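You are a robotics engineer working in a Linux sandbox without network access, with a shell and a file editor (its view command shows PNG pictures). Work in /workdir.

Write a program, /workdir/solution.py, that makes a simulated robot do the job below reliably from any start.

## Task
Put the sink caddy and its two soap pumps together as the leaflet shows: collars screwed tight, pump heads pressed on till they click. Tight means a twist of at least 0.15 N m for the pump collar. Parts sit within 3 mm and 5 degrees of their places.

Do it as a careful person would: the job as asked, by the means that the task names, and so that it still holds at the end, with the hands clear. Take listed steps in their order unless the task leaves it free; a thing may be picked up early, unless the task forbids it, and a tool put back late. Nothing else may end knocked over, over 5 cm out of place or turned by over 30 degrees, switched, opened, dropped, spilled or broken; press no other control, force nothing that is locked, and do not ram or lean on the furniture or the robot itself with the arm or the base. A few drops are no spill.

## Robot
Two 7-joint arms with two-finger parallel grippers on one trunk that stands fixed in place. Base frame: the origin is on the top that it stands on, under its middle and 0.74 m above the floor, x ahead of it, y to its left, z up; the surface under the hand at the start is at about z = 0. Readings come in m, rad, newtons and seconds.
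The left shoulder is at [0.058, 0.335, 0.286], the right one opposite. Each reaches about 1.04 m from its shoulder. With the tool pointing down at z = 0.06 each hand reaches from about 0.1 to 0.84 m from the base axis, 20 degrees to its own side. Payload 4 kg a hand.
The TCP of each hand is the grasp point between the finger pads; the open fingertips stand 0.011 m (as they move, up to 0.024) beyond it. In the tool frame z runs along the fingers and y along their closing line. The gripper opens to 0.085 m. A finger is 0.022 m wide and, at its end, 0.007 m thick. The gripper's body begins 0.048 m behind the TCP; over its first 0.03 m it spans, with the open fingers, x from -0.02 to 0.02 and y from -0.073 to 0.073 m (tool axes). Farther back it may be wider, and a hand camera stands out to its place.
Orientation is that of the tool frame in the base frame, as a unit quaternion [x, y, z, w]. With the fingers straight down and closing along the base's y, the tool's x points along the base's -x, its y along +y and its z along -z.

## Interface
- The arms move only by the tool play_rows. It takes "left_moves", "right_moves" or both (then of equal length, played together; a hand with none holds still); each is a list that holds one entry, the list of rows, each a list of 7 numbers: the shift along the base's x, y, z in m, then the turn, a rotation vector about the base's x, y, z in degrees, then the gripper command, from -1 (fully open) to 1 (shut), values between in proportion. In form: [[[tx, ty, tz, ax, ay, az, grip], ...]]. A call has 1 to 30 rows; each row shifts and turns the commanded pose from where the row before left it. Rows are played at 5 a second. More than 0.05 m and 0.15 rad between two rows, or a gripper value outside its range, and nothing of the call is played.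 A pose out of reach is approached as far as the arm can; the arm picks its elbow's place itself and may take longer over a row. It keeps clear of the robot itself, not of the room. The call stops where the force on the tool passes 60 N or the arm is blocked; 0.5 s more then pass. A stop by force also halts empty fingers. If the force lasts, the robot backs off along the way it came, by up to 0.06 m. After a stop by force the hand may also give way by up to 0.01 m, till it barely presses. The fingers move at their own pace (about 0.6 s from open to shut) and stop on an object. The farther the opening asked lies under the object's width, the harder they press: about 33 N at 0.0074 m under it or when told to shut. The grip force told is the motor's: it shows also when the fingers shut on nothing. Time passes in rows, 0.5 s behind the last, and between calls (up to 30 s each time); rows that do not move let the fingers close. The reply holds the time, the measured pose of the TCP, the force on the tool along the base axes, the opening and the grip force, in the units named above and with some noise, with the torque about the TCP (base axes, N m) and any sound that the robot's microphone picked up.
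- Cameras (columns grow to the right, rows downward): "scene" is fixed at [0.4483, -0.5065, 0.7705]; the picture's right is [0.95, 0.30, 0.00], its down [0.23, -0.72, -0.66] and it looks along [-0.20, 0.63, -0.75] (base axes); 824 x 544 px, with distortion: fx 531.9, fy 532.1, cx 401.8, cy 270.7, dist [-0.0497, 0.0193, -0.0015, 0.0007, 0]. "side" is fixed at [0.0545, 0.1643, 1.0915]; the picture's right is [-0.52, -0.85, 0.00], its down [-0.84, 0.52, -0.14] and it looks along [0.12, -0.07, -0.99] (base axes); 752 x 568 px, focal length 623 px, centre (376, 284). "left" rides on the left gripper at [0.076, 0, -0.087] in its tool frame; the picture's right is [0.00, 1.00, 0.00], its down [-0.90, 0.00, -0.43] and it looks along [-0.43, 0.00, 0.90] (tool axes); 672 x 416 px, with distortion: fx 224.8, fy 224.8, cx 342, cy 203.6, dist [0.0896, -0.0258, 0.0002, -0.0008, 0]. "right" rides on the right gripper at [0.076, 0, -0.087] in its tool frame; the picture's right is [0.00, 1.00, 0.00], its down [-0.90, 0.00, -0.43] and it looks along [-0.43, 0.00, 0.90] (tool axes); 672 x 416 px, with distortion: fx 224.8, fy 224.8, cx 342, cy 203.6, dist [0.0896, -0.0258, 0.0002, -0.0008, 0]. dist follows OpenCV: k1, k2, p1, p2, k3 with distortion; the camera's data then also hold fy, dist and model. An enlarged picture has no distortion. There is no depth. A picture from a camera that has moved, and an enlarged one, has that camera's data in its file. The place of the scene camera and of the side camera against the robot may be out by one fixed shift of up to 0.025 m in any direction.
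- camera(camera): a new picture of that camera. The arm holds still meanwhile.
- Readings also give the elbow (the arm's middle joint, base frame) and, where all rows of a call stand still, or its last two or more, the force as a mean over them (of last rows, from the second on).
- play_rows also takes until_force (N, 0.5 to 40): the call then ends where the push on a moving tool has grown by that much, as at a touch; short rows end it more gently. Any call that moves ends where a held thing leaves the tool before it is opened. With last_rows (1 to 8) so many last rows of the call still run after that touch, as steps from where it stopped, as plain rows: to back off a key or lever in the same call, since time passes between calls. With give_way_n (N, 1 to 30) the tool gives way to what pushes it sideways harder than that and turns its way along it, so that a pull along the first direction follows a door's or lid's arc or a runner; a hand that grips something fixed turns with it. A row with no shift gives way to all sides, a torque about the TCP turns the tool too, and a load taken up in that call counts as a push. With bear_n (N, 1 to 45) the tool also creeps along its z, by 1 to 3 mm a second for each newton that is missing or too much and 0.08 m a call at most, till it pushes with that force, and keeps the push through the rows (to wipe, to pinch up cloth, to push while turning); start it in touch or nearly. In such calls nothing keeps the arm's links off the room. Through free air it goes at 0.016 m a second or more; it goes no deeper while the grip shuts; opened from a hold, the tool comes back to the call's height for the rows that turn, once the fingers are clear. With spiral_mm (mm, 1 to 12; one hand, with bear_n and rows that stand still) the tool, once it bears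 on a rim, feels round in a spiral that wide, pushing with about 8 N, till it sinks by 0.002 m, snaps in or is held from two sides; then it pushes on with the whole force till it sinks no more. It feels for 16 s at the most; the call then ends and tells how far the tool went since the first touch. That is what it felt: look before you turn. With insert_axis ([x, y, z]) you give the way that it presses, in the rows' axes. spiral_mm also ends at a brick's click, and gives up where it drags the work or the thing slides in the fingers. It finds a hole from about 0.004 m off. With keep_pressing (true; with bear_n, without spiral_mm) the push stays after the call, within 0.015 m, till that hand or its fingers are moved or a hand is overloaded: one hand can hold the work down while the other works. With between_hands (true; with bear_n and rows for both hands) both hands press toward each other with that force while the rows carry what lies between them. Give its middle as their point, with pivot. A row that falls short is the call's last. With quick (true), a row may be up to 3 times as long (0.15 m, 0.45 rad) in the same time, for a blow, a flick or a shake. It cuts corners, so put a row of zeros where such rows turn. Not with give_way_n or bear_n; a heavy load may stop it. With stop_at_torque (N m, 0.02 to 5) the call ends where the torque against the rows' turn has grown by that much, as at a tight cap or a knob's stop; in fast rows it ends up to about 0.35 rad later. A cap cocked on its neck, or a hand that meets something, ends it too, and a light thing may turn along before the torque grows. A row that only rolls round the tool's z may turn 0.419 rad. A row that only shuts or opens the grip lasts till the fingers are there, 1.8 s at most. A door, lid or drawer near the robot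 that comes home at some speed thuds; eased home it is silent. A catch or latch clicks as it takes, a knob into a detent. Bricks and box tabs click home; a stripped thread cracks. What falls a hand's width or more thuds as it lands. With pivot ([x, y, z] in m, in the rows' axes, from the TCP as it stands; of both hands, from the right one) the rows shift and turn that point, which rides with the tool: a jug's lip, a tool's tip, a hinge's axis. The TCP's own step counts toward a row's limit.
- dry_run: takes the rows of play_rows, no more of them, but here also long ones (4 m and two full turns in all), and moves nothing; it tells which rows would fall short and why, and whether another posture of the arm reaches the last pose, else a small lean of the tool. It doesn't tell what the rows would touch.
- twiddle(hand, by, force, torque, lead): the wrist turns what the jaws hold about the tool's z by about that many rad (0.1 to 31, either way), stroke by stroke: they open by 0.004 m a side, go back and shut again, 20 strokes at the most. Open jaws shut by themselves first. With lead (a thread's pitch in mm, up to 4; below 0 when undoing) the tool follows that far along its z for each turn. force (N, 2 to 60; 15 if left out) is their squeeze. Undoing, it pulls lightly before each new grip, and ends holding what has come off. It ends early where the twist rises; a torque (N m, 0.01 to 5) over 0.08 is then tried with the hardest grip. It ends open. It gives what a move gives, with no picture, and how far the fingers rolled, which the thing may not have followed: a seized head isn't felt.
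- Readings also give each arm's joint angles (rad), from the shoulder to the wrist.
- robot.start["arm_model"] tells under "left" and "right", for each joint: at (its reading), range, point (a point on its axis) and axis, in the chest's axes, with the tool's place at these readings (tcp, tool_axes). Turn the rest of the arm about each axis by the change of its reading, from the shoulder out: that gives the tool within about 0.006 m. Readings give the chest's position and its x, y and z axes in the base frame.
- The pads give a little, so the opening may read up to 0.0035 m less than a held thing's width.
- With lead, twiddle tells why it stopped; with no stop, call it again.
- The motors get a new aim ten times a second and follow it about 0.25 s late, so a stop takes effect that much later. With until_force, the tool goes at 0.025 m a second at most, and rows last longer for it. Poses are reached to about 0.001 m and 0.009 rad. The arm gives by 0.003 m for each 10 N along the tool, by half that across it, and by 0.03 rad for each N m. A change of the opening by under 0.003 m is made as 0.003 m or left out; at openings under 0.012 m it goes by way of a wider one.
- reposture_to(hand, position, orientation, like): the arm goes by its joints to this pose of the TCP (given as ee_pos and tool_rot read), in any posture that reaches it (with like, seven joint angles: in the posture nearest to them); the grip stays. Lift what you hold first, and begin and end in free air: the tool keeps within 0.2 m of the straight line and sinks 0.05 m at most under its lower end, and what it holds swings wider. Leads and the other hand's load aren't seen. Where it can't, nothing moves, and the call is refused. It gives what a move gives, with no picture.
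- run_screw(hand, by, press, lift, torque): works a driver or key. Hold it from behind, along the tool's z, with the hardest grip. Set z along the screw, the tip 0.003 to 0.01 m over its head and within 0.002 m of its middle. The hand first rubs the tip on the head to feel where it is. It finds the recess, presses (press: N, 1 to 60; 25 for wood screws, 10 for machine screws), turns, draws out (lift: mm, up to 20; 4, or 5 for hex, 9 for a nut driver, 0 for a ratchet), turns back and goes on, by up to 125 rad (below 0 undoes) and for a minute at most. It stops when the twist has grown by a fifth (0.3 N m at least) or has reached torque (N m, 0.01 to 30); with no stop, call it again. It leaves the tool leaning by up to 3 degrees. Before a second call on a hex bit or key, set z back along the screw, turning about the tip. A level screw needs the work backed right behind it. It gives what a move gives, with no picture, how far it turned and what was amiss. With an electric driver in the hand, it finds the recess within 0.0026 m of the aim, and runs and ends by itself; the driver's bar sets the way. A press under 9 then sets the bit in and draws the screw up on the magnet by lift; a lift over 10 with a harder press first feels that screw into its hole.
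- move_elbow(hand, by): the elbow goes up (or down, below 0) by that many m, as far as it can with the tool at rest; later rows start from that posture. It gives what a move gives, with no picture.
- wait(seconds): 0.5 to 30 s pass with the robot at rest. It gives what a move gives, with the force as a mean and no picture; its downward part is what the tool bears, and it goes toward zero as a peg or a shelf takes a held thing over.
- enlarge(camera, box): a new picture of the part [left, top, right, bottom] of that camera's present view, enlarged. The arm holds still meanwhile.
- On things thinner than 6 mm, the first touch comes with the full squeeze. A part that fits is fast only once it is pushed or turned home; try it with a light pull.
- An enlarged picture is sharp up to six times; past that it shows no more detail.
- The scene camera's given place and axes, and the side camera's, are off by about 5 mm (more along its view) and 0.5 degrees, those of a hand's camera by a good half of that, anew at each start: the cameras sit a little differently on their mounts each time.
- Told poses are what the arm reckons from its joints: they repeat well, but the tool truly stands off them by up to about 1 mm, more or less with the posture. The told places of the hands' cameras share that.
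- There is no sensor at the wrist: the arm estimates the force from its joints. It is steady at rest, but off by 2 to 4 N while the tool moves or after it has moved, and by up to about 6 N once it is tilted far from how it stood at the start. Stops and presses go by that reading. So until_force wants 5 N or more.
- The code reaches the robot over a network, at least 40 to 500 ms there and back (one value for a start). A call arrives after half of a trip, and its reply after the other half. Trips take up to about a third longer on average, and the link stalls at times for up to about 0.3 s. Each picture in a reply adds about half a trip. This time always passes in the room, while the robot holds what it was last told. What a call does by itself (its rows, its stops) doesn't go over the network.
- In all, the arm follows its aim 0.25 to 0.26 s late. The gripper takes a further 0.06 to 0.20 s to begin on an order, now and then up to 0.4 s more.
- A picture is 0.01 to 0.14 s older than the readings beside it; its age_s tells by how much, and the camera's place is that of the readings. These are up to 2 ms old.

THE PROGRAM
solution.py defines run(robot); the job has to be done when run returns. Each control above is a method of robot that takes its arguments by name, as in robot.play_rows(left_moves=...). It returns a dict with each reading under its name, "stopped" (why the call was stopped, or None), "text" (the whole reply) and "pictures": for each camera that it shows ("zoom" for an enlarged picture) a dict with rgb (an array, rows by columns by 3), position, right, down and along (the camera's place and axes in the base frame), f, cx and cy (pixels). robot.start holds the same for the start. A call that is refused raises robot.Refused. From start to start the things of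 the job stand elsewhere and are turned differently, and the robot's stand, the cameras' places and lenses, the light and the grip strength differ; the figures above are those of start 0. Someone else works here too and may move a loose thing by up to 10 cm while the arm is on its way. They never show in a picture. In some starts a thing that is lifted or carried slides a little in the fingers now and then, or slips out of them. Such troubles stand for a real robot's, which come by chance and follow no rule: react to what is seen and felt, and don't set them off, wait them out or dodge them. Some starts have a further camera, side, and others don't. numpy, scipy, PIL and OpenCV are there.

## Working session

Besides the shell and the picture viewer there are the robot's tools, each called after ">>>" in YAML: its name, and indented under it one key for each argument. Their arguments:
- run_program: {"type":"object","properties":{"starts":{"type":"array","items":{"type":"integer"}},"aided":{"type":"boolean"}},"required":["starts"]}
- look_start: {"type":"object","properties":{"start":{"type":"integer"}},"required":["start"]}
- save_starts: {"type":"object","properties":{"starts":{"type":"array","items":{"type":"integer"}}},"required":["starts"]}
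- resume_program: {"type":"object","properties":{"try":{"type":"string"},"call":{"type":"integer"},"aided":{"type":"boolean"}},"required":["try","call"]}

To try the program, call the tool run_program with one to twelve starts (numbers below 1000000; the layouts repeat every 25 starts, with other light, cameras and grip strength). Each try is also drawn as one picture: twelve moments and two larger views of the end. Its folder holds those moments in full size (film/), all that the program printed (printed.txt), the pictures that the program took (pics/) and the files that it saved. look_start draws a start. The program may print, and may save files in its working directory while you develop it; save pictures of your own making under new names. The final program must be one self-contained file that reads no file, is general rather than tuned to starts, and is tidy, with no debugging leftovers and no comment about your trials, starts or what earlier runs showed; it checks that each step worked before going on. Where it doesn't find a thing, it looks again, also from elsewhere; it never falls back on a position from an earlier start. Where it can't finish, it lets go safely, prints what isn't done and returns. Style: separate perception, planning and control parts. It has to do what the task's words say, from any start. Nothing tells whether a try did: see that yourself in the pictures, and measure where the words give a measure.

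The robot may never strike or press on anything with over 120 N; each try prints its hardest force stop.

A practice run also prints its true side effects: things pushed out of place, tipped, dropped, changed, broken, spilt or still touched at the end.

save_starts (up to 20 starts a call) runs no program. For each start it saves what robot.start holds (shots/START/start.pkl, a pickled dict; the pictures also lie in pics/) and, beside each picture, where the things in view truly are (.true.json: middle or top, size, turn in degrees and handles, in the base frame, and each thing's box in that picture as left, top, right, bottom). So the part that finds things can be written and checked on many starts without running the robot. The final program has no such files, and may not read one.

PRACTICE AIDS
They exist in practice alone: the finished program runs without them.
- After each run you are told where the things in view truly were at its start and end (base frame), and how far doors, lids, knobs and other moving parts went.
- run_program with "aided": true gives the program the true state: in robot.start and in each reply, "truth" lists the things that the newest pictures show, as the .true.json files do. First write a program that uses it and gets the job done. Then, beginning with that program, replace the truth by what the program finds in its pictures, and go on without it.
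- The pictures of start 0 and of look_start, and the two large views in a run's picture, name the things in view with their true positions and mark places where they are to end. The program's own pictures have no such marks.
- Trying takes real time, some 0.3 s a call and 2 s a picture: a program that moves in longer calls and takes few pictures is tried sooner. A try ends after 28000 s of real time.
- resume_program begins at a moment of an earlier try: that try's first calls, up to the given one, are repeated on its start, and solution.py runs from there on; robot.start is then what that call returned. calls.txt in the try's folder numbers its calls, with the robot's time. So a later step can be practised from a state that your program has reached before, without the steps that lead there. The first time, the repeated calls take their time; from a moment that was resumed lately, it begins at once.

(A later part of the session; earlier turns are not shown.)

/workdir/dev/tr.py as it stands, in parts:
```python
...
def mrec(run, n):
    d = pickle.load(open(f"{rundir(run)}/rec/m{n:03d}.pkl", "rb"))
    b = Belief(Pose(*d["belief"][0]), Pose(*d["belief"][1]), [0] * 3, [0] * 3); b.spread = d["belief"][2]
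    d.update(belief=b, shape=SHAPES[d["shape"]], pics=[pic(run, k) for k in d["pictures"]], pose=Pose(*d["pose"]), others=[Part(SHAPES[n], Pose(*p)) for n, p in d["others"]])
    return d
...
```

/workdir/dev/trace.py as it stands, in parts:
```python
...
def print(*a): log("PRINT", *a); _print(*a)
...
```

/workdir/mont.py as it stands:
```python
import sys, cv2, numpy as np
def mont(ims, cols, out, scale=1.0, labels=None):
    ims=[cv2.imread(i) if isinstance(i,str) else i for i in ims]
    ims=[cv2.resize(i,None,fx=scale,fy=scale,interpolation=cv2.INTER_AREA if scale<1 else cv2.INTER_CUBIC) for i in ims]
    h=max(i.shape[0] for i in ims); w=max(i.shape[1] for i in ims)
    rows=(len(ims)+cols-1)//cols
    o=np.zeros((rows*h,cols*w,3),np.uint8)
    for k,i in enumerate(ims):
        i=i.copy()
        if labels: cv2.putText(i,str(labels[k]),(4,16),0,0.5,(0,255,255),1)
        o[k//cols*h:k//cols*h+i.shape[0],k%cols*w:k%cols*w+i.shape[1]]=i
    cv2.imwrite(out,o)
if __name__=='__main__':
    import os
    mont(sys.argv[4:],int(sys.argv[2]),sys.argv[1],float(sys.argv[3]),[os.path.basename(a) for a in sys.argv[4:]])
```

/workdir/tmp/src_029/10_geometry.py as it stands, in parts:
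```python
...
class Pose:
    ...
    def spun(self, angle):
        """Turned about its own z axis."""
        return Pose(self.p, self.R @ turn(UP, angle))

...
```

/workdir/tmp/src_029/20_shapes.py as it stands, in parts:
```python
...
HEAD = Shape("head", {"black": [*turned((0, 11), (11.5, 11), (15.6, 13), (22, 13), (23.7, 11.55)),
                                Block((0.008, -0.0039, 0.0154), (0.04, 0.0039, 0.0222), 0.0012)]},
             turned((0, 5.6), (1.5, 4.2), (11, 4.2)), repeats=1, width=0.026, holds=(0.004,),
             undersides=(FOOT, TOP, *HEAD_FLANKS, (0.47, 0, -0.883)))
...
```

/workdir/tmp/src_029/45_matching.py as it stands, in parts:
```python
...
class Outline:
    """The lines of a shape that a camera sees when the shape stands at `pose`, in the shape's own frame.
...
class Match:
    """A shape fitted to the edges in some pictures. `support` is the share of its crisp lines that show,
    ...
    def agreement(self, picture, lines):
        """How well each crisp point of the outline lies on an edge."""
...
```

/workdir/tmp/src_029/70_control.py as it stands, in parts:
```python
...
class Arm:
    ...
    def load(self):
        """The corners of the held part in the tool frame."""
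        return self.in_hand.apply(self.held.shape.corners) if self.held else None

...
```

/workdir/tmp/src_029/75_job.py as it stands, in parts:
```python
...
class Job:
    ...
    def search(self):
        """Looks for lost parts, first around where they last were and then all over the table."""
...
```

View /workdir/tmp/m1.png

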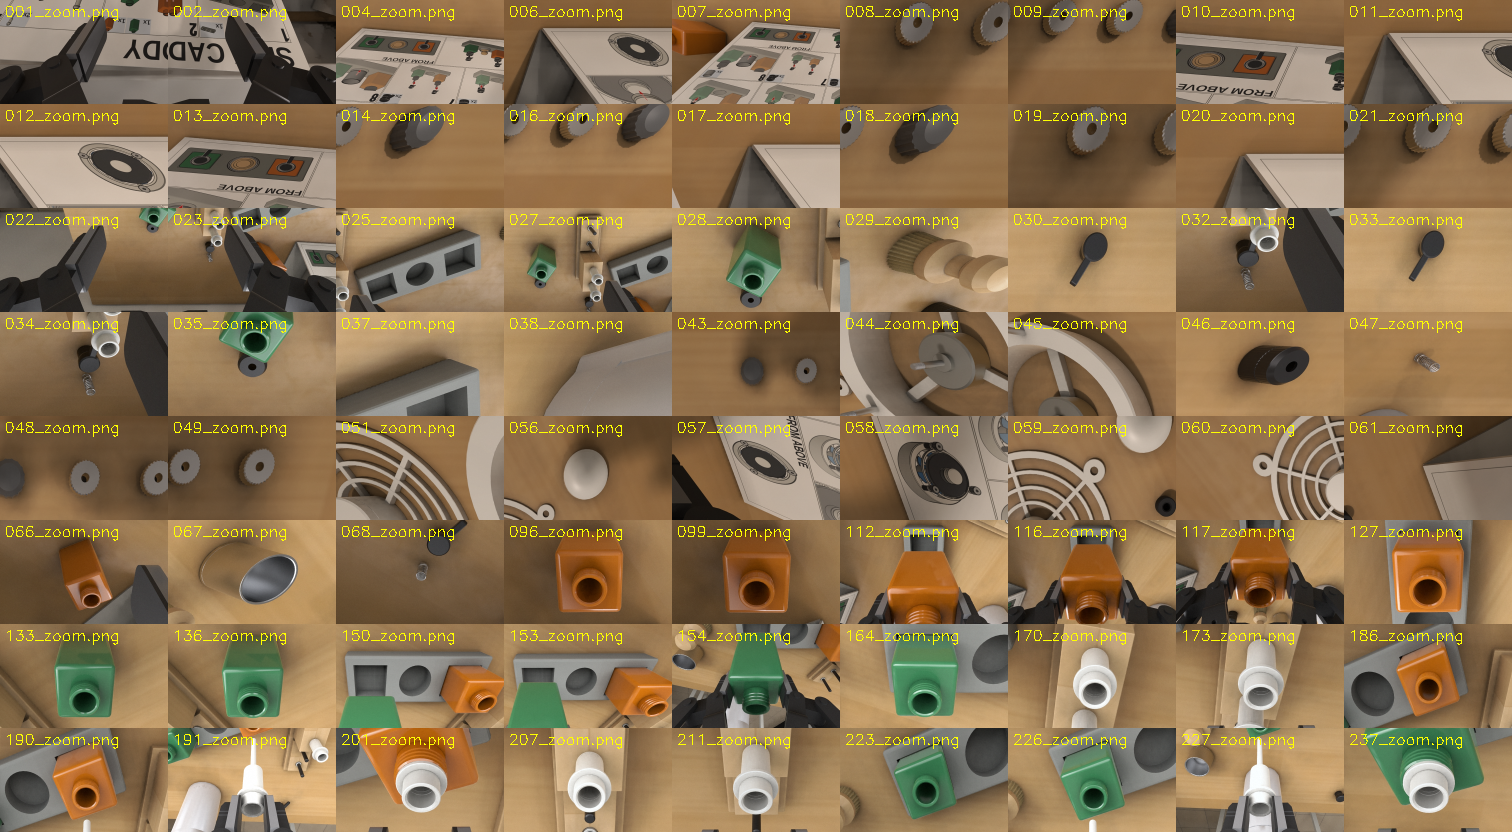

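```bash
cd /workdir; cat dev/trace.py; cat dev/t_held.py | head -60; cat dev/rec.py; cat dev/ed.py; ls runs/028_start108; cat src/30_world.py
```

```text
import json, os, pickle, re, traceback
def png(a): return cv2.imencode(".png", a, [cv2.IMWRITE_PNG_COMPRESSION, 1])[1]
def pp(P): return (P.p, P.R)
class Tracer:
    def __init__(s, robot):
        s._r = robot; s.start = robot.start; s.Refused = robot.Refused; s.truth = robot.start.get("truth", []); s.t = robot.start["t"]; s.calls = 0; s.n = 0; s.last = robot.start
        os.makedirs("rec", exist_ok=True)
    def __getattr__(s, name):
        f = getattr(s._r, name)
        def g(**k):
            t0 = s.t; before = s.last
            try: r = f(**k)
            except s.Refused as e: log("   REFUSED", name, str(e)[:200]); raise
            s.calls += 1; s.t = r.get("t", s.t)
            if "truth" in r and r.get("pictures"): s.truth = r["truth"]
            if "left_ee_pos" in r:
                s.last = r
                for d in ("left", "right"):
                    w0, w1 = before[d + "_gripper_width"], r[d + "_gripper_width"]
                    if w1 < 0.004 < w0: log("   SHUT", d, name, w0, w1, np.array(before[d + "_ee_pos"]), np.array(r[d + "_ee_pos"]), r[d + "_ft_force"], r["text"].split("\n")[0][:150])
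            heard = [l for l in r["text"].split("\n") if "heard" in l]
            if heard: log("   HEARD", heard)
            if name == "reposture_to":
                key = k["hand"] + "_joint angles"; dq = np.abs(np.subtract(r[key], before[key])).max(); extra = s.t - t0 - 1.25 - 2.8 * dq
                if np.abs(np.subtract(r[key], k["like"])).max() > 0.3: log("   reposture dq %.2f extra %.1f off-like %.2f" % (dq, extra, np.abs(np.subtract(r[key], k["like"])).max()))
            if name == "twiddle": log("   twiddle by %.2f rolled %s stopped %s" % (k["by"], r.get("fingers rolled"), r["stopped"]), np.array(r[k["hand"] + "_ee_pos"]))
            elif r.get("stopped"):
                side = "left" if "left_moves" in k else "right"
                log("   stopped:", r["stopped"][:90], {a: b for a, b in k.items() if "moves" not in a}, np.array(r.get(side + "_ee_pos")), "F", r.get(side + "_ft_force"))
            return r
        return g
T = None
_log = log
def log(*a): _log("%4d %5.0f" % (T.calls, T.t) if T else "", *a)
def print(*a): log("PRINT", *a); _print(*a)
def true_of(shape, p):
    ts = [t for t in T.truth if NAMES.get(t["name"]) is shape]
    return min(ts, key=lambda t: np.linalg.norm(t["centre"] - p)) if ts else None
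def versus(shape, pose):
    t = true_of(shape, pose.apply(shape.middle))
    if not t: return ""
    if t.get("tilt", 0) > 20: return "true tilt %s centre err %s" % (t["tilt"], 1000 * (pose.apply(shape.middle) - t["centre"]))
    P = truth_pose(t); e = 1000 * (pose.apply(shape.middle) - P.apply(shape.middle))
    return "err %.1f %.1f %.1f yaw %.1f tilt %.1f/%s" % (*e, math.degrees(wrap(pose.yaw - P.yaw, 2 * math.pi / shape.repeats)) if shape.repeats else 0, math.degrees(pose.lean), t.get("tilt"))
def wrapped(cls, name):
    def deco(f):
        old = getattr(cls, name); setattr(cls, name, lambda *a, **k: f(old, *a, **k))
    return deco
def keep(picture):
    if not hasattr(picture, "n"):
        picture.n = T.n; T.n += 1
        pickle.dump(dict(rgb=cv2.imencode(".jpg", picture.rgb, [cv2.IMWRITE_JPEG_QUALITY, 98, cv2.IMWRITE_JPEG_SAMPLING_FACTOR, cv2.IMWRITE_JPEG_SAMPLING_FACTOR_444])[1], hidden=png(picture.hidden.astype(np.uint8)), camera=pp(picture.camera), focal=picture.focal, centre=picture.centre,
                         distortion=picture.distortion, truth=T.truth, call=T.calls), open("rec/p%03d.pkl" % picture.n, "wb"))
    return picture.n
_best_match, MN = best_match, [0]
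def best_match(shape, belief, pictures, others=(), *a, **k):
    m = _best_match(shape, belief, pictures, others, *a, **k); MN[0] += 1
    name = lambda sh: "full stand" if isinstance(sh, Group) else sh.name
    pickle.dump(dict(shape=name(shape), belief=(pp(belief.pose), pp(belief.frame), belief.spread), pictures=[keep(p) for p in pictures], others=[(name(o.shape), pp(o.pose)) for o in others], args=a,
                     pose=pp(m.pose), support=m.support, by=traceback.extract_stack()[-2].name), open("rec/m%03d.pkl" % MN[0], "wb"))
    log("   m%03d %s %s sup %s change %s %s" % (MN[0], traceback.extract_stack()[-2].name, shape.name, ["%.2f" % m.supports.get(p, 0) for p in pictures], " ".join("%.1f" % x for x in np.r_[m.change[:3] * 1000, np.degrees(m.change[3:])]), versus(shape, m.pose) if "outline" not in k else ""))
    return m
@wrapped(Eyes, "scan")
def _(old, self, arm):
    s = old(self, arm); log("scan p%03d" % keep(s.picture), arm.side, arm.pose.p); return s
@wrapped(Handling, "enter")
def _(old, self, dock):
    log("dock", "put" if dock.arm.held else "get", dock.shape.name, dock.arm.side, dock.pose.p, "tilt %.0f cost %.1f" % (math.degrees(math.acos(min(1, -dock.tool.R[2, 2]))) * np.sign(dock.tool.R[2, 0]), dock.cost)); return old(self, dock)
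@wrapped(Arm, "follow")
def _(old, self, corners, goal):
    old(self, corners, goal); off = np.abs(self.joints - corners[-1]).max()
    if off > 0.4 or len(corners) > 2: log("   route", self.side, len(corners), "off %.2f" % off)
@wrapped(Handling, "grip")
def _(old, self, part):
    try: old(self, part)
    finally: log("   grip", part.shape.name, "%.4f" % self.dock.arm.opening)
@wrapped(Handling, "lower")
def _(old, self, *a, **k):
    h = old(self, *a, **k); log("   lower", a, k, "left %.1f" % (1000 * h)); return h
@wrapped(Job, "perform")
def _(old, self, step):
    import resource; log("STEP", step.name, "rss %d MB" % (resource.getrusage(0).ru_maxrss // 1024)); return old(self, step)
@wrapped(Handling, "confirm")
def _(old, self, step):
    part = step.part
    try: old(self, step)
    finally: log("   confirm", step.name, 1000 * (part.middle - step.home.apply(part.shape.middle)), "yaw %.1f" % math.degrees(wrap(part.pose.yaw - step.home.yaw)))
@wrapped(Room, "carve")
def _(old, r, parts):
    old(r, parts); pickle.dump(dict(room={a: b for a, b in r.__dict__.items() if a not in ("views",)}, parts=[(p.shape.name, pp(p.pose)) for p in parts]), open("rec/room%d.pkl" % T.calls, "wb")); im = np.dstack([r.table * 60, r.bare * 90, np.clip(r.heights * 700 + 60 * (r.heights > 0), 0, 255)]).astype(np.uint8)
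    for p in parts:
        for c in np.rint((p.corners - r.ORIGIN) / r.CELL).astype(int): im[c[0], c[1]] = 255
    cv2.imwrite("room.png", cv2.resize(im[::-1, ::-1], None, fx=2, fy=2, interpolation=cv2.INTER_NEAREST)); log("carved", len(r.views), r.wall)
@wrapped(Site, "cost")
def _(old, self, pose):
    c = old(self, pose); log("   site", pose.p, "%.0f" % math.degrees(pose.yaw), "%.1f" % c); return c
@wrapped(Job, "carry_out")
def _(old, self):
    try: old(self)
    except Trouble: raise
    except Exception: log(traceback.format_exc()); _print("CRASH, see log"); raise
@wrapped(Arm, "play")
def _(old, self, rows, **k):
    r = old(self, rows, **k)
    if r == Arm.FELL_SHORT: log("   short", self.side, self.pose.p, self.joints, k)
    return r
_run = run
def run(robot):
    global T
    T = Tracer(robot)
    try: _run(T)
    except Exception: log(traceback.format_exc()); _print('CRASH, see log')
    log("END")
    if "truth" in robot.start:
        for cam in ("scene", "left", "right"): T.camera(camera=cam); pickle.dump(T.truth, open("rec/end_%s.pkl" % cam, "wb"))
_leaning_match = leaning_match
def leaning_match(picture, masked, shape, point, others):
    import time; t0 = time.process_time(); m = _leaning_match(picture, masked, shape, point, others)
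    log("   leaning p%03d masked p%03d %s at %s: %s (%.0f s)" % (keep(picture), keep(masked), shape.name, point, m and "sup %.2f %s %s" % (m.support, m.pose.apply(shape.middle), versus(shape, m.pose)), time.process_time() - t0))
    return m
@wrapped(Inspector, "verdict")
def _(old, self, match, scan, picture, others, **k):
    pose = old(self, match, scan, picture, others, **k)
    if match.support > 0.45 and (not pose or pose is not match.pose): log("   verdict", match.shape.name, "sup %.2f tint %.2f" % (match.support, tinted_share(scan, match)), "upended" if pose else "REJECTED")
    return pose
import glob,re,collections,sys
rows=[]
for f in sorted(glob.glob("/workdir/runs/%s/log.txt" % sys.argv[1])):
    groups=collections.OrderedDict()
    for l in open(f):
        m=re.search(r"(\d+)\s+[\d.]+\s+m(\d+) measure_held\s+(.*?)\s+sup \['([\d.]+)'\](.*)",l)
        if m: groups.setdefault(m[1],[]).append((m[3],float(m[4]),m[2],re.sub(r"\s+"," ",m[5])))
    for c,g in groups.items():
        b=max(g[:2],key=lambda r:r[1]); rows.append((b[1],f.split("/")[-2],c,b[0],b[2],b[3][-50:], max(r[1] for r in g)))
print(len(rows))
for r in sorted(rows)[:int(sys.argv[2])]: print(*r)
"""offline access to recordings"""
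import pickle, glob, sys, os, json
import numpy as np, cv2
sys.path.insert(0, "/workdir")
def source(*extra):
    files = ["src/00_head.py", "dev/log.py"] + sorted(glob.glob("/workdir/src/[1-7]*.py")) + ["dev/truth.py", *extra]
    g = {}
    for f in files:
        f = f if f.startswith("/") else "/workdir/" + f
        exec(compile(open(f).read(), f, "exec"), g)
    g["log"] = print
    return g
def load(f):
    d = pickle.load(open(f, "rb"))
    for p in d["pictures"].values(): p["rgb"] = cv2.imdecode(p["rgb"], 1)
    return d
def records(run): return sorted(glob.glob(f"/workdir/runs/{run}/rec/*.pkl"))
import glob
def sub(f, a, b, n=1):
    f = f if f.startswith("/") else glob.glob("/workdir/src/%s*.py" % f)[0] if f.isdigit() else "/workdir/" + f
    s = open(f).read(); assert s.count(a) >= 1, (f, a); assert n == 0 or s.count(a) == n, (f, s.count(a), a); open(f, "w").write(s.replace(a, b))
calls.txt
film
film.png
log.txt
pics
printed.txt
rec
room.png
solution.py


# ======================================================================================
# What is known of the room
# ======================================================================================

class Part:
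    """One thing, on the table or in its `carrier`. While it is not `known`, `pose` is where it last was."""

    def __init__(self, shape, pose=None, carrier=None):
        self.shape, self.carrier = shape, carrier
        self.pose, self.known, self.leaning = pose or Pose(), pose is not None, False

    @property
    def middle(self):
        return self.pose.apply(self.shape.middle)

    @property
    def top(self):
        return self.pose.apply(UP * self.shape.height)

    @property
    def corners(self):
        return self.pose.apply(self.shape.corners)

    @property
    def carriers(self):
        """What it sits in, what that sits in, and so on down to the table."""
        return [self.carrier, *self.carrier.carriers] if self.carrier else []

    @property
    def exposed(self):
        """Its corners that stand out of its carriers."""
        corners = self.corners
        for carrier in self.carriers:
            corners = corners[carrier.distance(corners) > -0.001]
        return corners

    def distance(self, points):
        return self.shape.distance((points - self.pose.p) @ self.pose.R)


class World:
    """The parts, the robot's fixed body and a map of whatever else stands around."""

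    def __init__(self, shoulders, room, parts=()):
        self.shoulders, self.room, self.parts = shoulders, room, list(parts)

    def of_shape(self, shape):
        return [part for part in self.parts if part.shape is shape]

    @property
    def placed(self):
        return [part for part in self.parts if part.known]

    def family(self, part):
        """A part and all that it carries."""
        return [part, *(rider for rider in self.parts if part in rider.carriers)]

    def move(self, part, pose):
        """Notes that a part, with all that it carries, is at this pose."""
        change = pose @ part.pose.inverse()
        for member in self.family(part):
            member.pose, member.known = pose if member is part else change @ member.pose, True

    def settle(self, part, pose, carrier=None, leaning=False):
        """Notes that a part has come to rest: on the table, in a carrier, or `leaning` on something."""
        part.carrier, part.leaning = carrier, leaning
        self.move(part, pose)

    def lose(self, part):
        for member in self.family(part):
            member.known = False

    def detach(self, part):
        """Notes that a part has left its carrier for an unknown place."""
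        part.carrier = None
        self.lose(part)

    def with_riders(self, part):
        """The shape of a part together with all that it carries."""
        members = [(member.shape, part.pose.inverse() @ member.pose) for member in self.family(part)]
        return Group(members, repeats=1) if len(members) > 1 else part.shape

    def robot_distance(self, points):
        distances = [TRUNK.distance(points), rod_distance(points, *MAST[:2]) - MAST[2]]
        for shoulder in self.shoulders:
            distances.append(rod_distance(points, shoulder * [1, 1, 0], shoulder) - LINK_RADIUS)
            distances.append(np.linalg.norm(points - shoulder, axis=-1) - 0.075)
        return np.minimum.reduce(distances)

    def part_distance(self, points, ignore=(), within=0.1):
        """Distance to the nearest part; exact where it is under `within`."""
        nearest = np.full(points.shape[:-1], within)
        low = np.flatnonzero(points[..., 2] < 0.2 + within)
        flat, near_table = nearest.reshape(-1), points.reshape(-1, 3)[low]
        for part in self.placed:
            if part in ignore:
                continue
            offset = near_table - part.middle
            close = np.einsum("ij,ij->i", offset, offset) < (part.shape.extent + within) ** 2
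            flat[low[close]] = np.minimum(flat[low[close]], part.distance(near_table[close]))
        return nearest

    def distance(self, points, ignore=()):
        """Distance to the nearest obstacle other than the table, less a margin for what is known roughly."""
        return np.minimum.reduce([self.part_distance(points, ignore), self.robot_distance(points) - 0.006,
                                  self.room.distance(points) - 0.004])
```

```bash
cd /workdir; cat dev/v.py; cat dev/tr.py | head -60; cat dev/truth.py; ls -d runs/*/rec | wc -l; ls runs | cut -c1-3 | uniq -c | tail -12; sed -n 1,110p src/40_pictures.py
```

```text
"""python3 v.py RUN:m12 RUN:p5 ... -> tmp/m1.png"""
from tr import *
ims, labels = [], []
for a in sys.argv[1:]:
    run, k = a.split(":"); run = run if "_" in run else sorted(glob.glob(f"/workdir/runs/*_start{run}"))[-1].split("/")[-1]
    n = int(k[1:])
    if k[0] == "m":
        d = mrec(run, n); p = d["pics"][-1]; ims.append(drawn(p, d["shape"], d["pose"], d["others"])); labels.append("%s %s %.2f p%d" % (a, d["shape"].name, d["support"], p.n))
    else: ims.append(bgr(pic(run, n))); labels.append(a)
mont(ims, 3 if len(ims) > 4 else 2, "/workdir/tmp/m1.png", 0.75 if len(ims) > 4 else 1, labels)
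"""access to the traces of online runs"""
from rec import *
from mont import mont
G = source(); globals().update({k: v for k, v in G.items() if not k.startswith("__")})
np.set_printoptions(precision=2, suppress=True, linewidth=200)
SHAPES = {s.name: s for s in NAMES.values()}; SHAPES.update({"stand": STAND, "full stand": Group([(STAND, Pose()), *STAND_SEATS], repeats=1)})
def rundir(run): return glob.glob(f"/workdir/runs/{run}*")[0]
def pic(run, n):
    d = pickle.load(open(f"{rundir(run)}/rec/p{n:03d}.pkl", "rb")); p = Picture.__new__(Picture)
    p.rgb = cv2.imdecode(d["rgb"], 1); p.size = np.array(p.rgb.shape[1::-1]); p.hidden = cv2.imdecode(d["hidden"], 0) > 0
    p.camera = Pose(*d["camera"]); p.focal, p.centre, p.distortion, p.truth, p.call, p.n = d["focal"], d["centre"], d["distortion"], d["truth"], d["call"], n
    return p
def mrec(run, n):
    d = pickle.load(open(f"{rundir(run)}/rec/m{n:03d}.pkl", "rb"))
    b = Belief(Pose(*d["belief"][0]), Pose(*d["belief"][1]), [0] * 3, [0] * 3); b.spread = d["belief"][2]
    d.update(belief=b, shape=SHAPES[d["shape"]], pics=[pic(run, k) for k in d["pictures"]], pose=Pose(*d["pose"]), others=[Part(SHAPES[n], Pose(*p)) for n, p in d["others"]])
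    return d
def nearest_truth(p, shape, at):
    ts = [t for t in p.truth if NAMES.get(t["name"]) is shape]
    return min(ts, key=lambda t: np.linalg.norm(t["centre"] - at)) if ts else None
def bgr(p): return (255 * (p.rgb[..., ::-1] / 255.) ** 0.8).astype(np.uint8)
def drawn(p, shape, pose, others=(), outline=Outline, im=None, col=None):
    im = bgr(p) if im is None else im; lines = outline(shape, pose, p, others)
    for q, c in zip(lines.in_picture(pose, p)[0], lines.crisp):
        cv2.circle(im, tuple(np.rint(q * 16).astype(int)), 18, col or ((0, 255, 0) if c else (255, 0, 255)), -1, cv2.LINE_AA, 4)
    return im
def show(run, ms, out="/workdir/tmp/m1.png", cols=3, scale=0.75):
    ims, labels = [], []
    for n in ms:
        d = mrec(run, n); p = d["pics"][-1]
        ims.append(drawn(p, d["shape"], d["pose"], d["others"], PadOutline if d["by"] == "calibrate" else Outline)); labels.append("m%d %s %.2f" % (n, d["shape"].name, d["support"]))
    mont(ims, cols, out, scale, labels)
if __name__ == "__main__":
    if sys.argv[2] == "p": mont([bgr(pic(sys.argv[1], int(k))) for k in sys.argv[3:]], 3 if len(sys.argv) > 7 else 2, "/workdir/tmp/m1.png", 0.75 if len(sys.argv) > 7 else 1, sys.argv[3:])
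    else: show(sys.argv[1], list(map(int, sys.argv[2:])), cols=3 if len(sys.argv) > 6 else 2, scale=0.75 if len(sys.argv) > 6 else 1)
def unpack(d):
    p = Picture.__new__(Picture); p.rgb = cv2.imdecode(d["rgb"], 1); p.size = np.array(p.rgb.shape[1::-1]); p.hidden = cv2.imdecode(d["hidden"], 0) > 0
    p.camera = Pose(*d["camera"]); p.focal, p.centre, p.distortion, p.name = d["focal"], d["centre"], d["distortion"], d["cam"]; return p
TABLES = {0: (0, .73, -.55), 1: (0, .685, -1.01), 2: (0, .735, -1.05), 3: (-44, .545, -.45), 4: (0, .733, -.45), 5: (-44, .538, -.34), 6: (0, .683, -1.1), 7: (0, .69, -.89), 8: (0, .735, -.84), 9: (0, .68, -.79), 10: (0, .738, -1.16), 11: (0, .683, -.39)}

NAMES = {"sink caddy": CADDY, "amber soap bottle": AMBER_BOTTLE, "green soap bottle": GREEN_BOTTLE, "pump barrel": BARREL,
         "pump spring": SPRING, "pump plunger": PLUNGER, "pump collar": COLLAR, "pump head": HEAD, "brush cup": CUP, "pot brush": BRUSH}
def truth_pose(t):
    shape = NAMES[t["name"]]; yaw = math.radians(t["yaw"]); p = np.array([*t["centre"][:2], t["foot_top_z"][0]])
    if shape is HEAD:
        yaw -= math.pi / 2; p = p - heading(yaw) * 0.0135
    return upright(p, yaw)
class TruthRoom:
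    def __init__(s, boxes, wall): s.boxes, s.wall = boxes, wall
    def distance(s, p):
        d = [s.wall[1] - p @ heading(s.wall[0])]
        for pose, half in s.boxes:
            q = (p - pose.p) @ pose.R
            d.append(np.maximum(Block([-half[0], -half[1], 0], [half[0], half[1], half[2]]).distance(q), 0))
        return np.minimum.reduce(d)
68
      2 015
      1 016
     10 017
      1 020
      3 022
      1 023
     12 024
     12 025
     12 026
      8 027
      8 028
      7 029


# ======================================================================================
# Perception: pictures and the map of the room
# ======================================================================================

class Picture:
    """A picture with its camera, and a mask of the pixels that the robot itself hides."""

    def __init__(self, data):
        self.rgb = data["rgb"]
        self.size = np.array(self.rgb.shape[1::-1])
        axes = Rotation.from_matrix(np.array([data["right"], data["down"], data["along"]]).T).as_matrix()
        self.camera = Pose(data["position"], axes)
        self.focal = np.array([data["f"], data.get("fy", data["f"])])
        self.centre = np.array([data["cx"], data["cy"]]) - 0.5
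        self.distortion = np.array(data.get("dist", [0.0] * 5))
        self.hidden = np.zeros(self.rgb.shape[:2], bool)

    def project(self, points, camera=None):
        """Pixel of each point; far outside the picture for points that the lens cannot see."""
        camera = camera or self.camera
        local = (points - camera.p) @ camera.R
        depth = np.maximum(local[..., 2], 1e-3)
        x, y = local[..., 0] / depth, local[..., 1] / depth
        if not self.distortion.any():
            return np.where((local[..., 2] > 1e-3)[..., None], np.stack([x, y], -1) * self.focal + self.centre, -1e4)
        r2 = np.minimum(x * x + y * y, 4.0)
        k1, k2, p1, p2, k3 = self.distortion
        radial = 1 + r2 * (k1 + r2 * (k2 + r2 * k3))
        bent = np.stack([x * radial + 2 * p1 * x * y + p2 * (r2 + 2 * x * x),
                         y * radial + 2 * p2 * x * y + p1 * (r2 + 2 * y * y)], -1)
        return np.where((r2 < 3.2)[..., None], bent * self.focal + self.centre, -1e4)

    def on_plane(self, pixels, height=0.0):
        """Where the rays through these pixels meet a level plane."""
        lens = np.array([[self.focal[0], 0, self.centre[0]], [0, self.focal[1], self.centre[1]], [0, 0, 1]])
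        flat = cv2.undistortPoints(np.array(pixels, float).reshape(-1, 1, 2), lens, self.distortion)[:, 0]
        rays = np.c_[flat, np.ones(len(flat))] @ self.camera.R.T
        return self.camera.p + rays * ((height - self.camera.p[2]) / np.minimum(rays[:, 2], -0.02))[:, None]

    def pixels_per_metre(self, points):
        return self.focal[0] / np.maximum((points - self.camera.p) @ self.camera.R[:, 2], 0.02)

    def inside(self, pixels, border=1):
        return np.all((pixels >= border) & (pixels <= self.size - 1 - border), -1)

    def lookup(self, image, pixels):
        """The image's value at each pixel, and zero outside it."""
        x, y = np.moveaxis(np.clip(np.rint(pixels), 0, self.size - 1).astype(int), -1, 0)
        inside = self.inside(pixels, 0)
        return np.where(inside if image.ndim == 2 else inside[..., None], image[y, x], image.dtype.type(0))

    def covered_by(self, solids):
        """The pixels that these convex solids, each given by its corners, cover."""
        mask = np.zeros(self.hidden.shape, np.uint8)
        for corners in solids:
            pixels = self.project(corners)
            pixels = pixels[pixels[:, 0] > -9e3]
            if len(pixels) > 2:
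                cv2.fillConvexPoly(mask, cv2.convexHull(np.rint(pixels).astype(np.int32)), 1)
        return mask.astype(bool)

    def silhouette(self, shape, pose, colours=None):
        """The pixels that a shape covers, or its pieces of some colours."""
        return self.covered_by([pose.apply(hull) for hull, colour in zip(shape.hulls, shape.colours)
                                if colour in (colours or shape.colours)])

    def smooth(self):
        return cv2.GaussianBlur(self.rgb.astype(np.float32), (0, 0), 0.8)

    def blank(self):
        """The same view without its colours, which take up much memory."""
        view = copy.copy(self)
        view.rgb = view.smooth = None
        return view

    def colours(self, blur=0.8):
        """Log brightness, red against blue, and green against both."""
        red, green, blue = np.moveaxis(np.log(cv2.GaussianBlur(self.rgb.astype(np.float32), (0, 0), blur) + 4), -1, 0)
        return np.dstack([(red + green + blue) / 3, red - blue, green - (red + blue) / 2])


def disc(radius):
    return cv2.getStructuringElement(cv2.MORPH_ELLIPSE, (2 * radius + 1,) * 2)


def grown(mask, radius):
    """The mask widened by so many pixels, or narrowed for a radius under 0."""
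    return (cv2.dilate if radius > 0 else cv2.erode)(mask.astype(np.uint8), disc(abs(radius))).astype(bool)


def large_patches(mask, least):
    _, labels, stats, _ = cv2.connectedComponentsWithStats(mask.astype(np.uint8), connectivity=4)
    return mask & (stats[:, cv2.CC_STAT_AREA] >= least)[labels]


def ramp(value, low, high):
    """Goes from 0 at `low` to 1 at `high`."""
    return np.clip((value - low) / (high - low), 0, 1)


class Scan:
    """A wide picture sorted into the table's warm colour, the smooth and bare part of that, and the parts' colours.

    `usual` is the table's tone for this camera; where it is not given, the table has to fill much of the picture.
    """

    def __init__(self, picture, usual=None):
```

```bash
cd /workdir/dev; cat > t_spout.py <<'E'
from tr import *
import re,collections
def spout(shape,pose,p,others):
    m=Match.__new__(Match); m.pose=pose; m.swell=0.0
    lines=Outline(shape,pose,p,others)
    if len(lines.points)<9 or not lines.crisp.any(): return 0,0,0,0
    a=m.agreement(p,lines); s=np.hypot(*lines.points[lines.crisp][:,:2].T)>0.016
    return a.sum()/(len(a)+3), (a[s].sum()/lines.weights[s].sum() if s.any() else 0), s.sum(), len(a)
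rows=[]
for run in sorted(glob.glob("/workdir/runs/02[678]_*")):
    name=run.split("/")[-1]
    if not os.path.exists(run+"/log.txt"): continue
    for l in open(run+"/log.txt"):
        m=re.search(r"m(\d+) (measure|measure_held|bear_out)\s+head sup \[(.*?)\]",l)
        if not m: continue
        sups=[float(x.strip(" '")) for x in m[3].split(",")]
        if sups[-1]<(0.3 if m[2]!="bear_out" else 0.5): continue
        d=mrec(name,int(m[1])); p=d["pics"][-1]
        y=re.search(r"yaw (-?[\d.]+)",l)
        a=spout(HEAD,d["pose"],p,d["others"])
        wrong=[spout(HEAD,d["pose"].spun(t),p,d["others"]) for t in (0.3,-0.3,1.0,-1.0,2.6,-2.6)] if d["pose"].lean<0.3 else []
        rows.append((name,int(m[1]),m[2],sups[-1],float(y[1]) if y else None,d["pose"].p[2],d["pose"].lean,a,wrong))
pickle.dump(rows,open("/workdir/tmp/spout.pkl","wb"))
print(len(rows))
E
export OMP_NUM_THREADS=1; time python3 t_spout.py; python3 - <<'E'
import pickle,numpy as np
rows=pickle.load(open("/workdir/tmp/spout.pkl","rb"))
for by in ("measure","measure_held","bear_out"):
    r=[x for x in rows if x[2]==by and x[6]<0.3 and (x[4] is None or abs(x[4])<5 or by=="measure_held")]
    print(by,len(r))
    for x in sorted(r,key=lambda x:x[7][1])[:10]: print("   ",x[0],x[1],x[3],x[4],"z %.3f"%x[5],np.round(x[7],2))
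    w=np.array([y for x in r for y in x[8] if y[2]>=6])
    print("  wrong: total",np.percentile(w[:,0],[50,90,99,100]).round(2),"spout",np.percentile(w[:,1],[50,90,99,100]).round(2))
    print("  n spout",np.percentile([x[7][2] for x in r],[0,1,10,50,100]))
r=[x for x in rows if x[6]>=0.3]
print("lying",len(r))
for x in sorted(r,key=lambda x:x[7][1])[:10]: print("   ",x[0],x[1],x[2],x[3],x[4],"z %.3f"%x[5],np.round(x[7],2))
E
```

```text
913
measure 160
    026_start78 178 0.32 None z 0.001 [3.2e-01 4.0e-02 2.2e+01 7.9e+01]
    026_start80 427 0.35 None z 0.000 [ 0.33  0.1  22.   81.  ]
    026_start80 428 0.31 None z 0.000 [ 0.29  0.11 21.   80.  ]
    026_start80 429 0.3 None z 0.001 [ 0.29  0.14 21.   80.  ]
    026_start78 348 0.31 None z 0.000 [ 0.32  0.35 22.   81.  ]
    027_start106 620 0.62 -1.5 z 0.150 [ 0.59  0.38 20.   83.  ]
    027_start107 329 0.64 2.2 z 0.148 [ 0.64  0.41 21.   80.  ]
    027_start106 262 0.67 -1.3 z -0.000 [ 0.67  0.43 22.   85.  ]
    026_start82 244 0.4 -0.2 z 0.000 [ 0.46  0.44 22.   80.  ]
    026_start84 301 0.61 -0.6 z 0.000 [ 0.6   0.47 21.   82.  ]
  wrong: total [0.51 0.59 0.67 0.74] spout [0.06 0.14 0.22 0.42]
  n spout [10.   14.95 20.   22.   24.  ]
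measure_held 128
    028_start111 257 0.58 -7.8 z 0.207 [5.6e-01 4.0e-02 2.0e+01 6.3e+01]
    026_start80 423 0.62 None z 0.138 [ 0.62  0.08  4.   49.  ]
    027_start107 326 0.61 9.0 z 0.209 [ 0.59  0.09 18.   58.  ]
    026_start81 379 0.58 2.0 z 0.135 [ 0.5   0.14 19.   68.  ]
    026_start82 230 0.8 1.1 z 0.134 [ 0.8   0.22  5.   47.  ]
    026_start82 229 0.79 1.0 z 0.134 [ 0.73  0.23  5.   47.  ]
    027_start107 327 0.65 9.4 z 0.208 [ 0.65  0.27 18.   59.  ]
    027_start106 263 0.62 -1.3 z 0.135 [ 0.64  0.29 19.   68.  ]
    027_start106 619 0.69 -0.4 z 0.206 [ 0.7   0.35 14.   53.  ]
    027_start106 618 0.47 -0.1 z 0.207 [ 0.46  0.37 14.   53.  ]
  wrong: total [0.49 0.59 0.69 0.8 ] spout [0.09 0.17 0.25 0.4 ]
  n spout [ 4.  5. 14. 20. 24.]
bear_out 143
    027_start107 39 0.57 2.2 z -0.000 [ 0.56  0.38 21.   77.  ]
    026_start76 54 0.69 0.1 z -0.000 [ 0.65  0.47 22.   85.  ]
    026_start76 44 0.69 0.0 z -0.000 [ 0.65  0.47 22.   85.  ]
    026_start78 49 0.75 1.9 z -0.000 [ 0.74  0.51  8.   59.  ]
    027_start105 48 0.6 -2.4 z -0.000 [ 0.61  0.51 21.   80.  ]
    027_start104 88 0.71 -1.3 z -0.000 [ 0.62  0.56 22.   83.  ]
    027_start104 80 0.71 -1.2 z -0.000 [ 0.61  0.56 22.   83.  ]
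    028_start108 20 0.76 0.7 z -0.001 [ 0.7   0.56 21.   84.  ]
    027_start104 87 0.72 -1.4 z -0.000 [ 0.63  0.57 22.   83.  ]
    028_start126 64 0.76 2.9 z -0.001 [ 0.66  0.58 22.   88.  ]
  wrong: total [0.48 0.55 0.6  0.68] spout [0.05 0.14 0.23 0.35]
  n spout [ 1.    8.42 20.   22.   22.  ]
lying 115
    026_start83 381 bear_out 0.83 -77.9 z 0.010 [ 0.83  0.    0.   29.  ]
    026_start83 529 bear_out 0.78 -74.9 z 0.010 [ 0.83  0.    0.   29.  ]
    026_start83 581 bear_out 0.79 -74.5 z 0.010 [ 0.83  0.    0.   29.  ]
    026_start83 582 bear_out 0.84 -78.1 z 0.010 [ 0.84  0.    0.   29.  ]
    026_start83 599 bear_out 0.74 75.5 z 0.010 [ 0.84  0.    0.   29.  ]
    027_start105 449 measure 0.78 None z 0.011 [ 0.76  0.    0.   40.  ]
    028_start111 270 measure_held 0.31 -5.4 z 0.213 [ 0.33  0.    0.   39.  ]
    028_start111 272 measure_held 0.38 -8.0 z 0.216 [ 0.4  0.   0.  64. ]
    028_start111 273 measure_held 0.38 -6.7 z 0.216 [ 0.38  0.    0.   65.  ]
    027_start106 566 bear_out 0.54 None z 0.024 [5.5e-01 2.0e-02 2.2e+01 8.4e+01]
real	0m34.449s
user	0m32.818s
sys	0m1.386s
```

View /workdir/runs/029_start12/film.png

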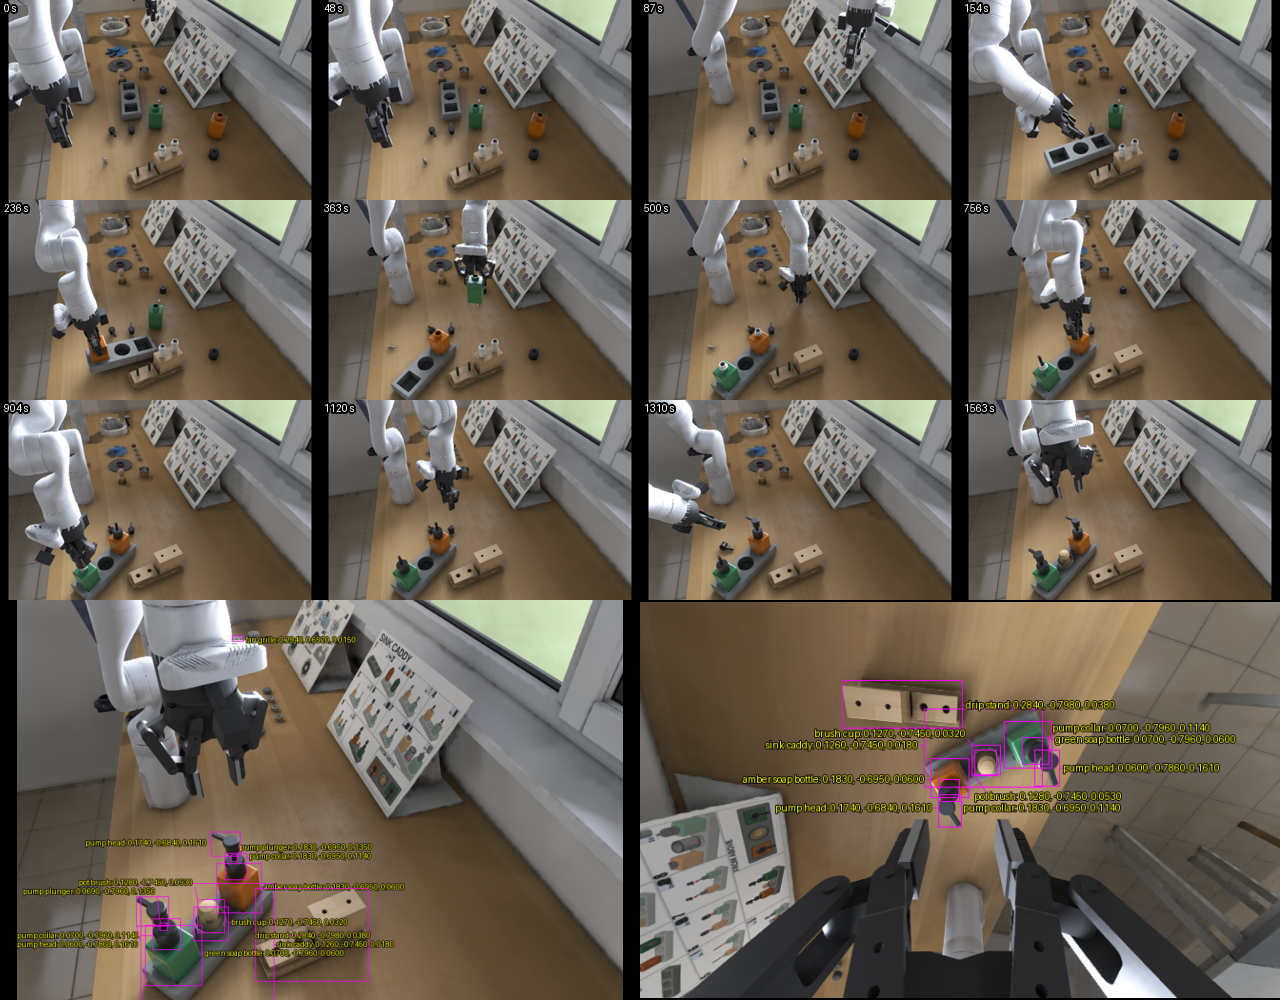

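```bash
cd /workdir; cat runs/029_start12/printed.txt; wc -l runs/029_start12/calls.txt; ls runs/029_start12/pics/*.png | wc -l;  ls runs/029_start12/pics/*.png | xargs -n1 basename | grep -v zoom | tr '\n' ' '
```

```text
Setback: the caddy is not where it was.
Setback: the amber bottle is not where it was.
Setback: no hand can get at the spring for the green bottle.
Setback: the head is not where it was.
Setback: the fingers met something beside the head.
Setback: the head is not where it was.
Setback: the fingers did not close on the head.
Setback: the fingers did not close on the head.
All steps are done.
925 runs/029_start12/calls.txt
236
000_left.png 000_right.png 000_scene.png 000_side.png 003_left.png 030_right.png 051_left.png 065_left.png 079_right.png 091_right.png 098_left.png 105_right.png 112_right.png 114_right.png 196_right.png 200_right.png 206_right.png 210_right.png 215_right.png 237_right.png 412_right.png 700_right.png 724_right.png 781_right.png 825_right.png 
```

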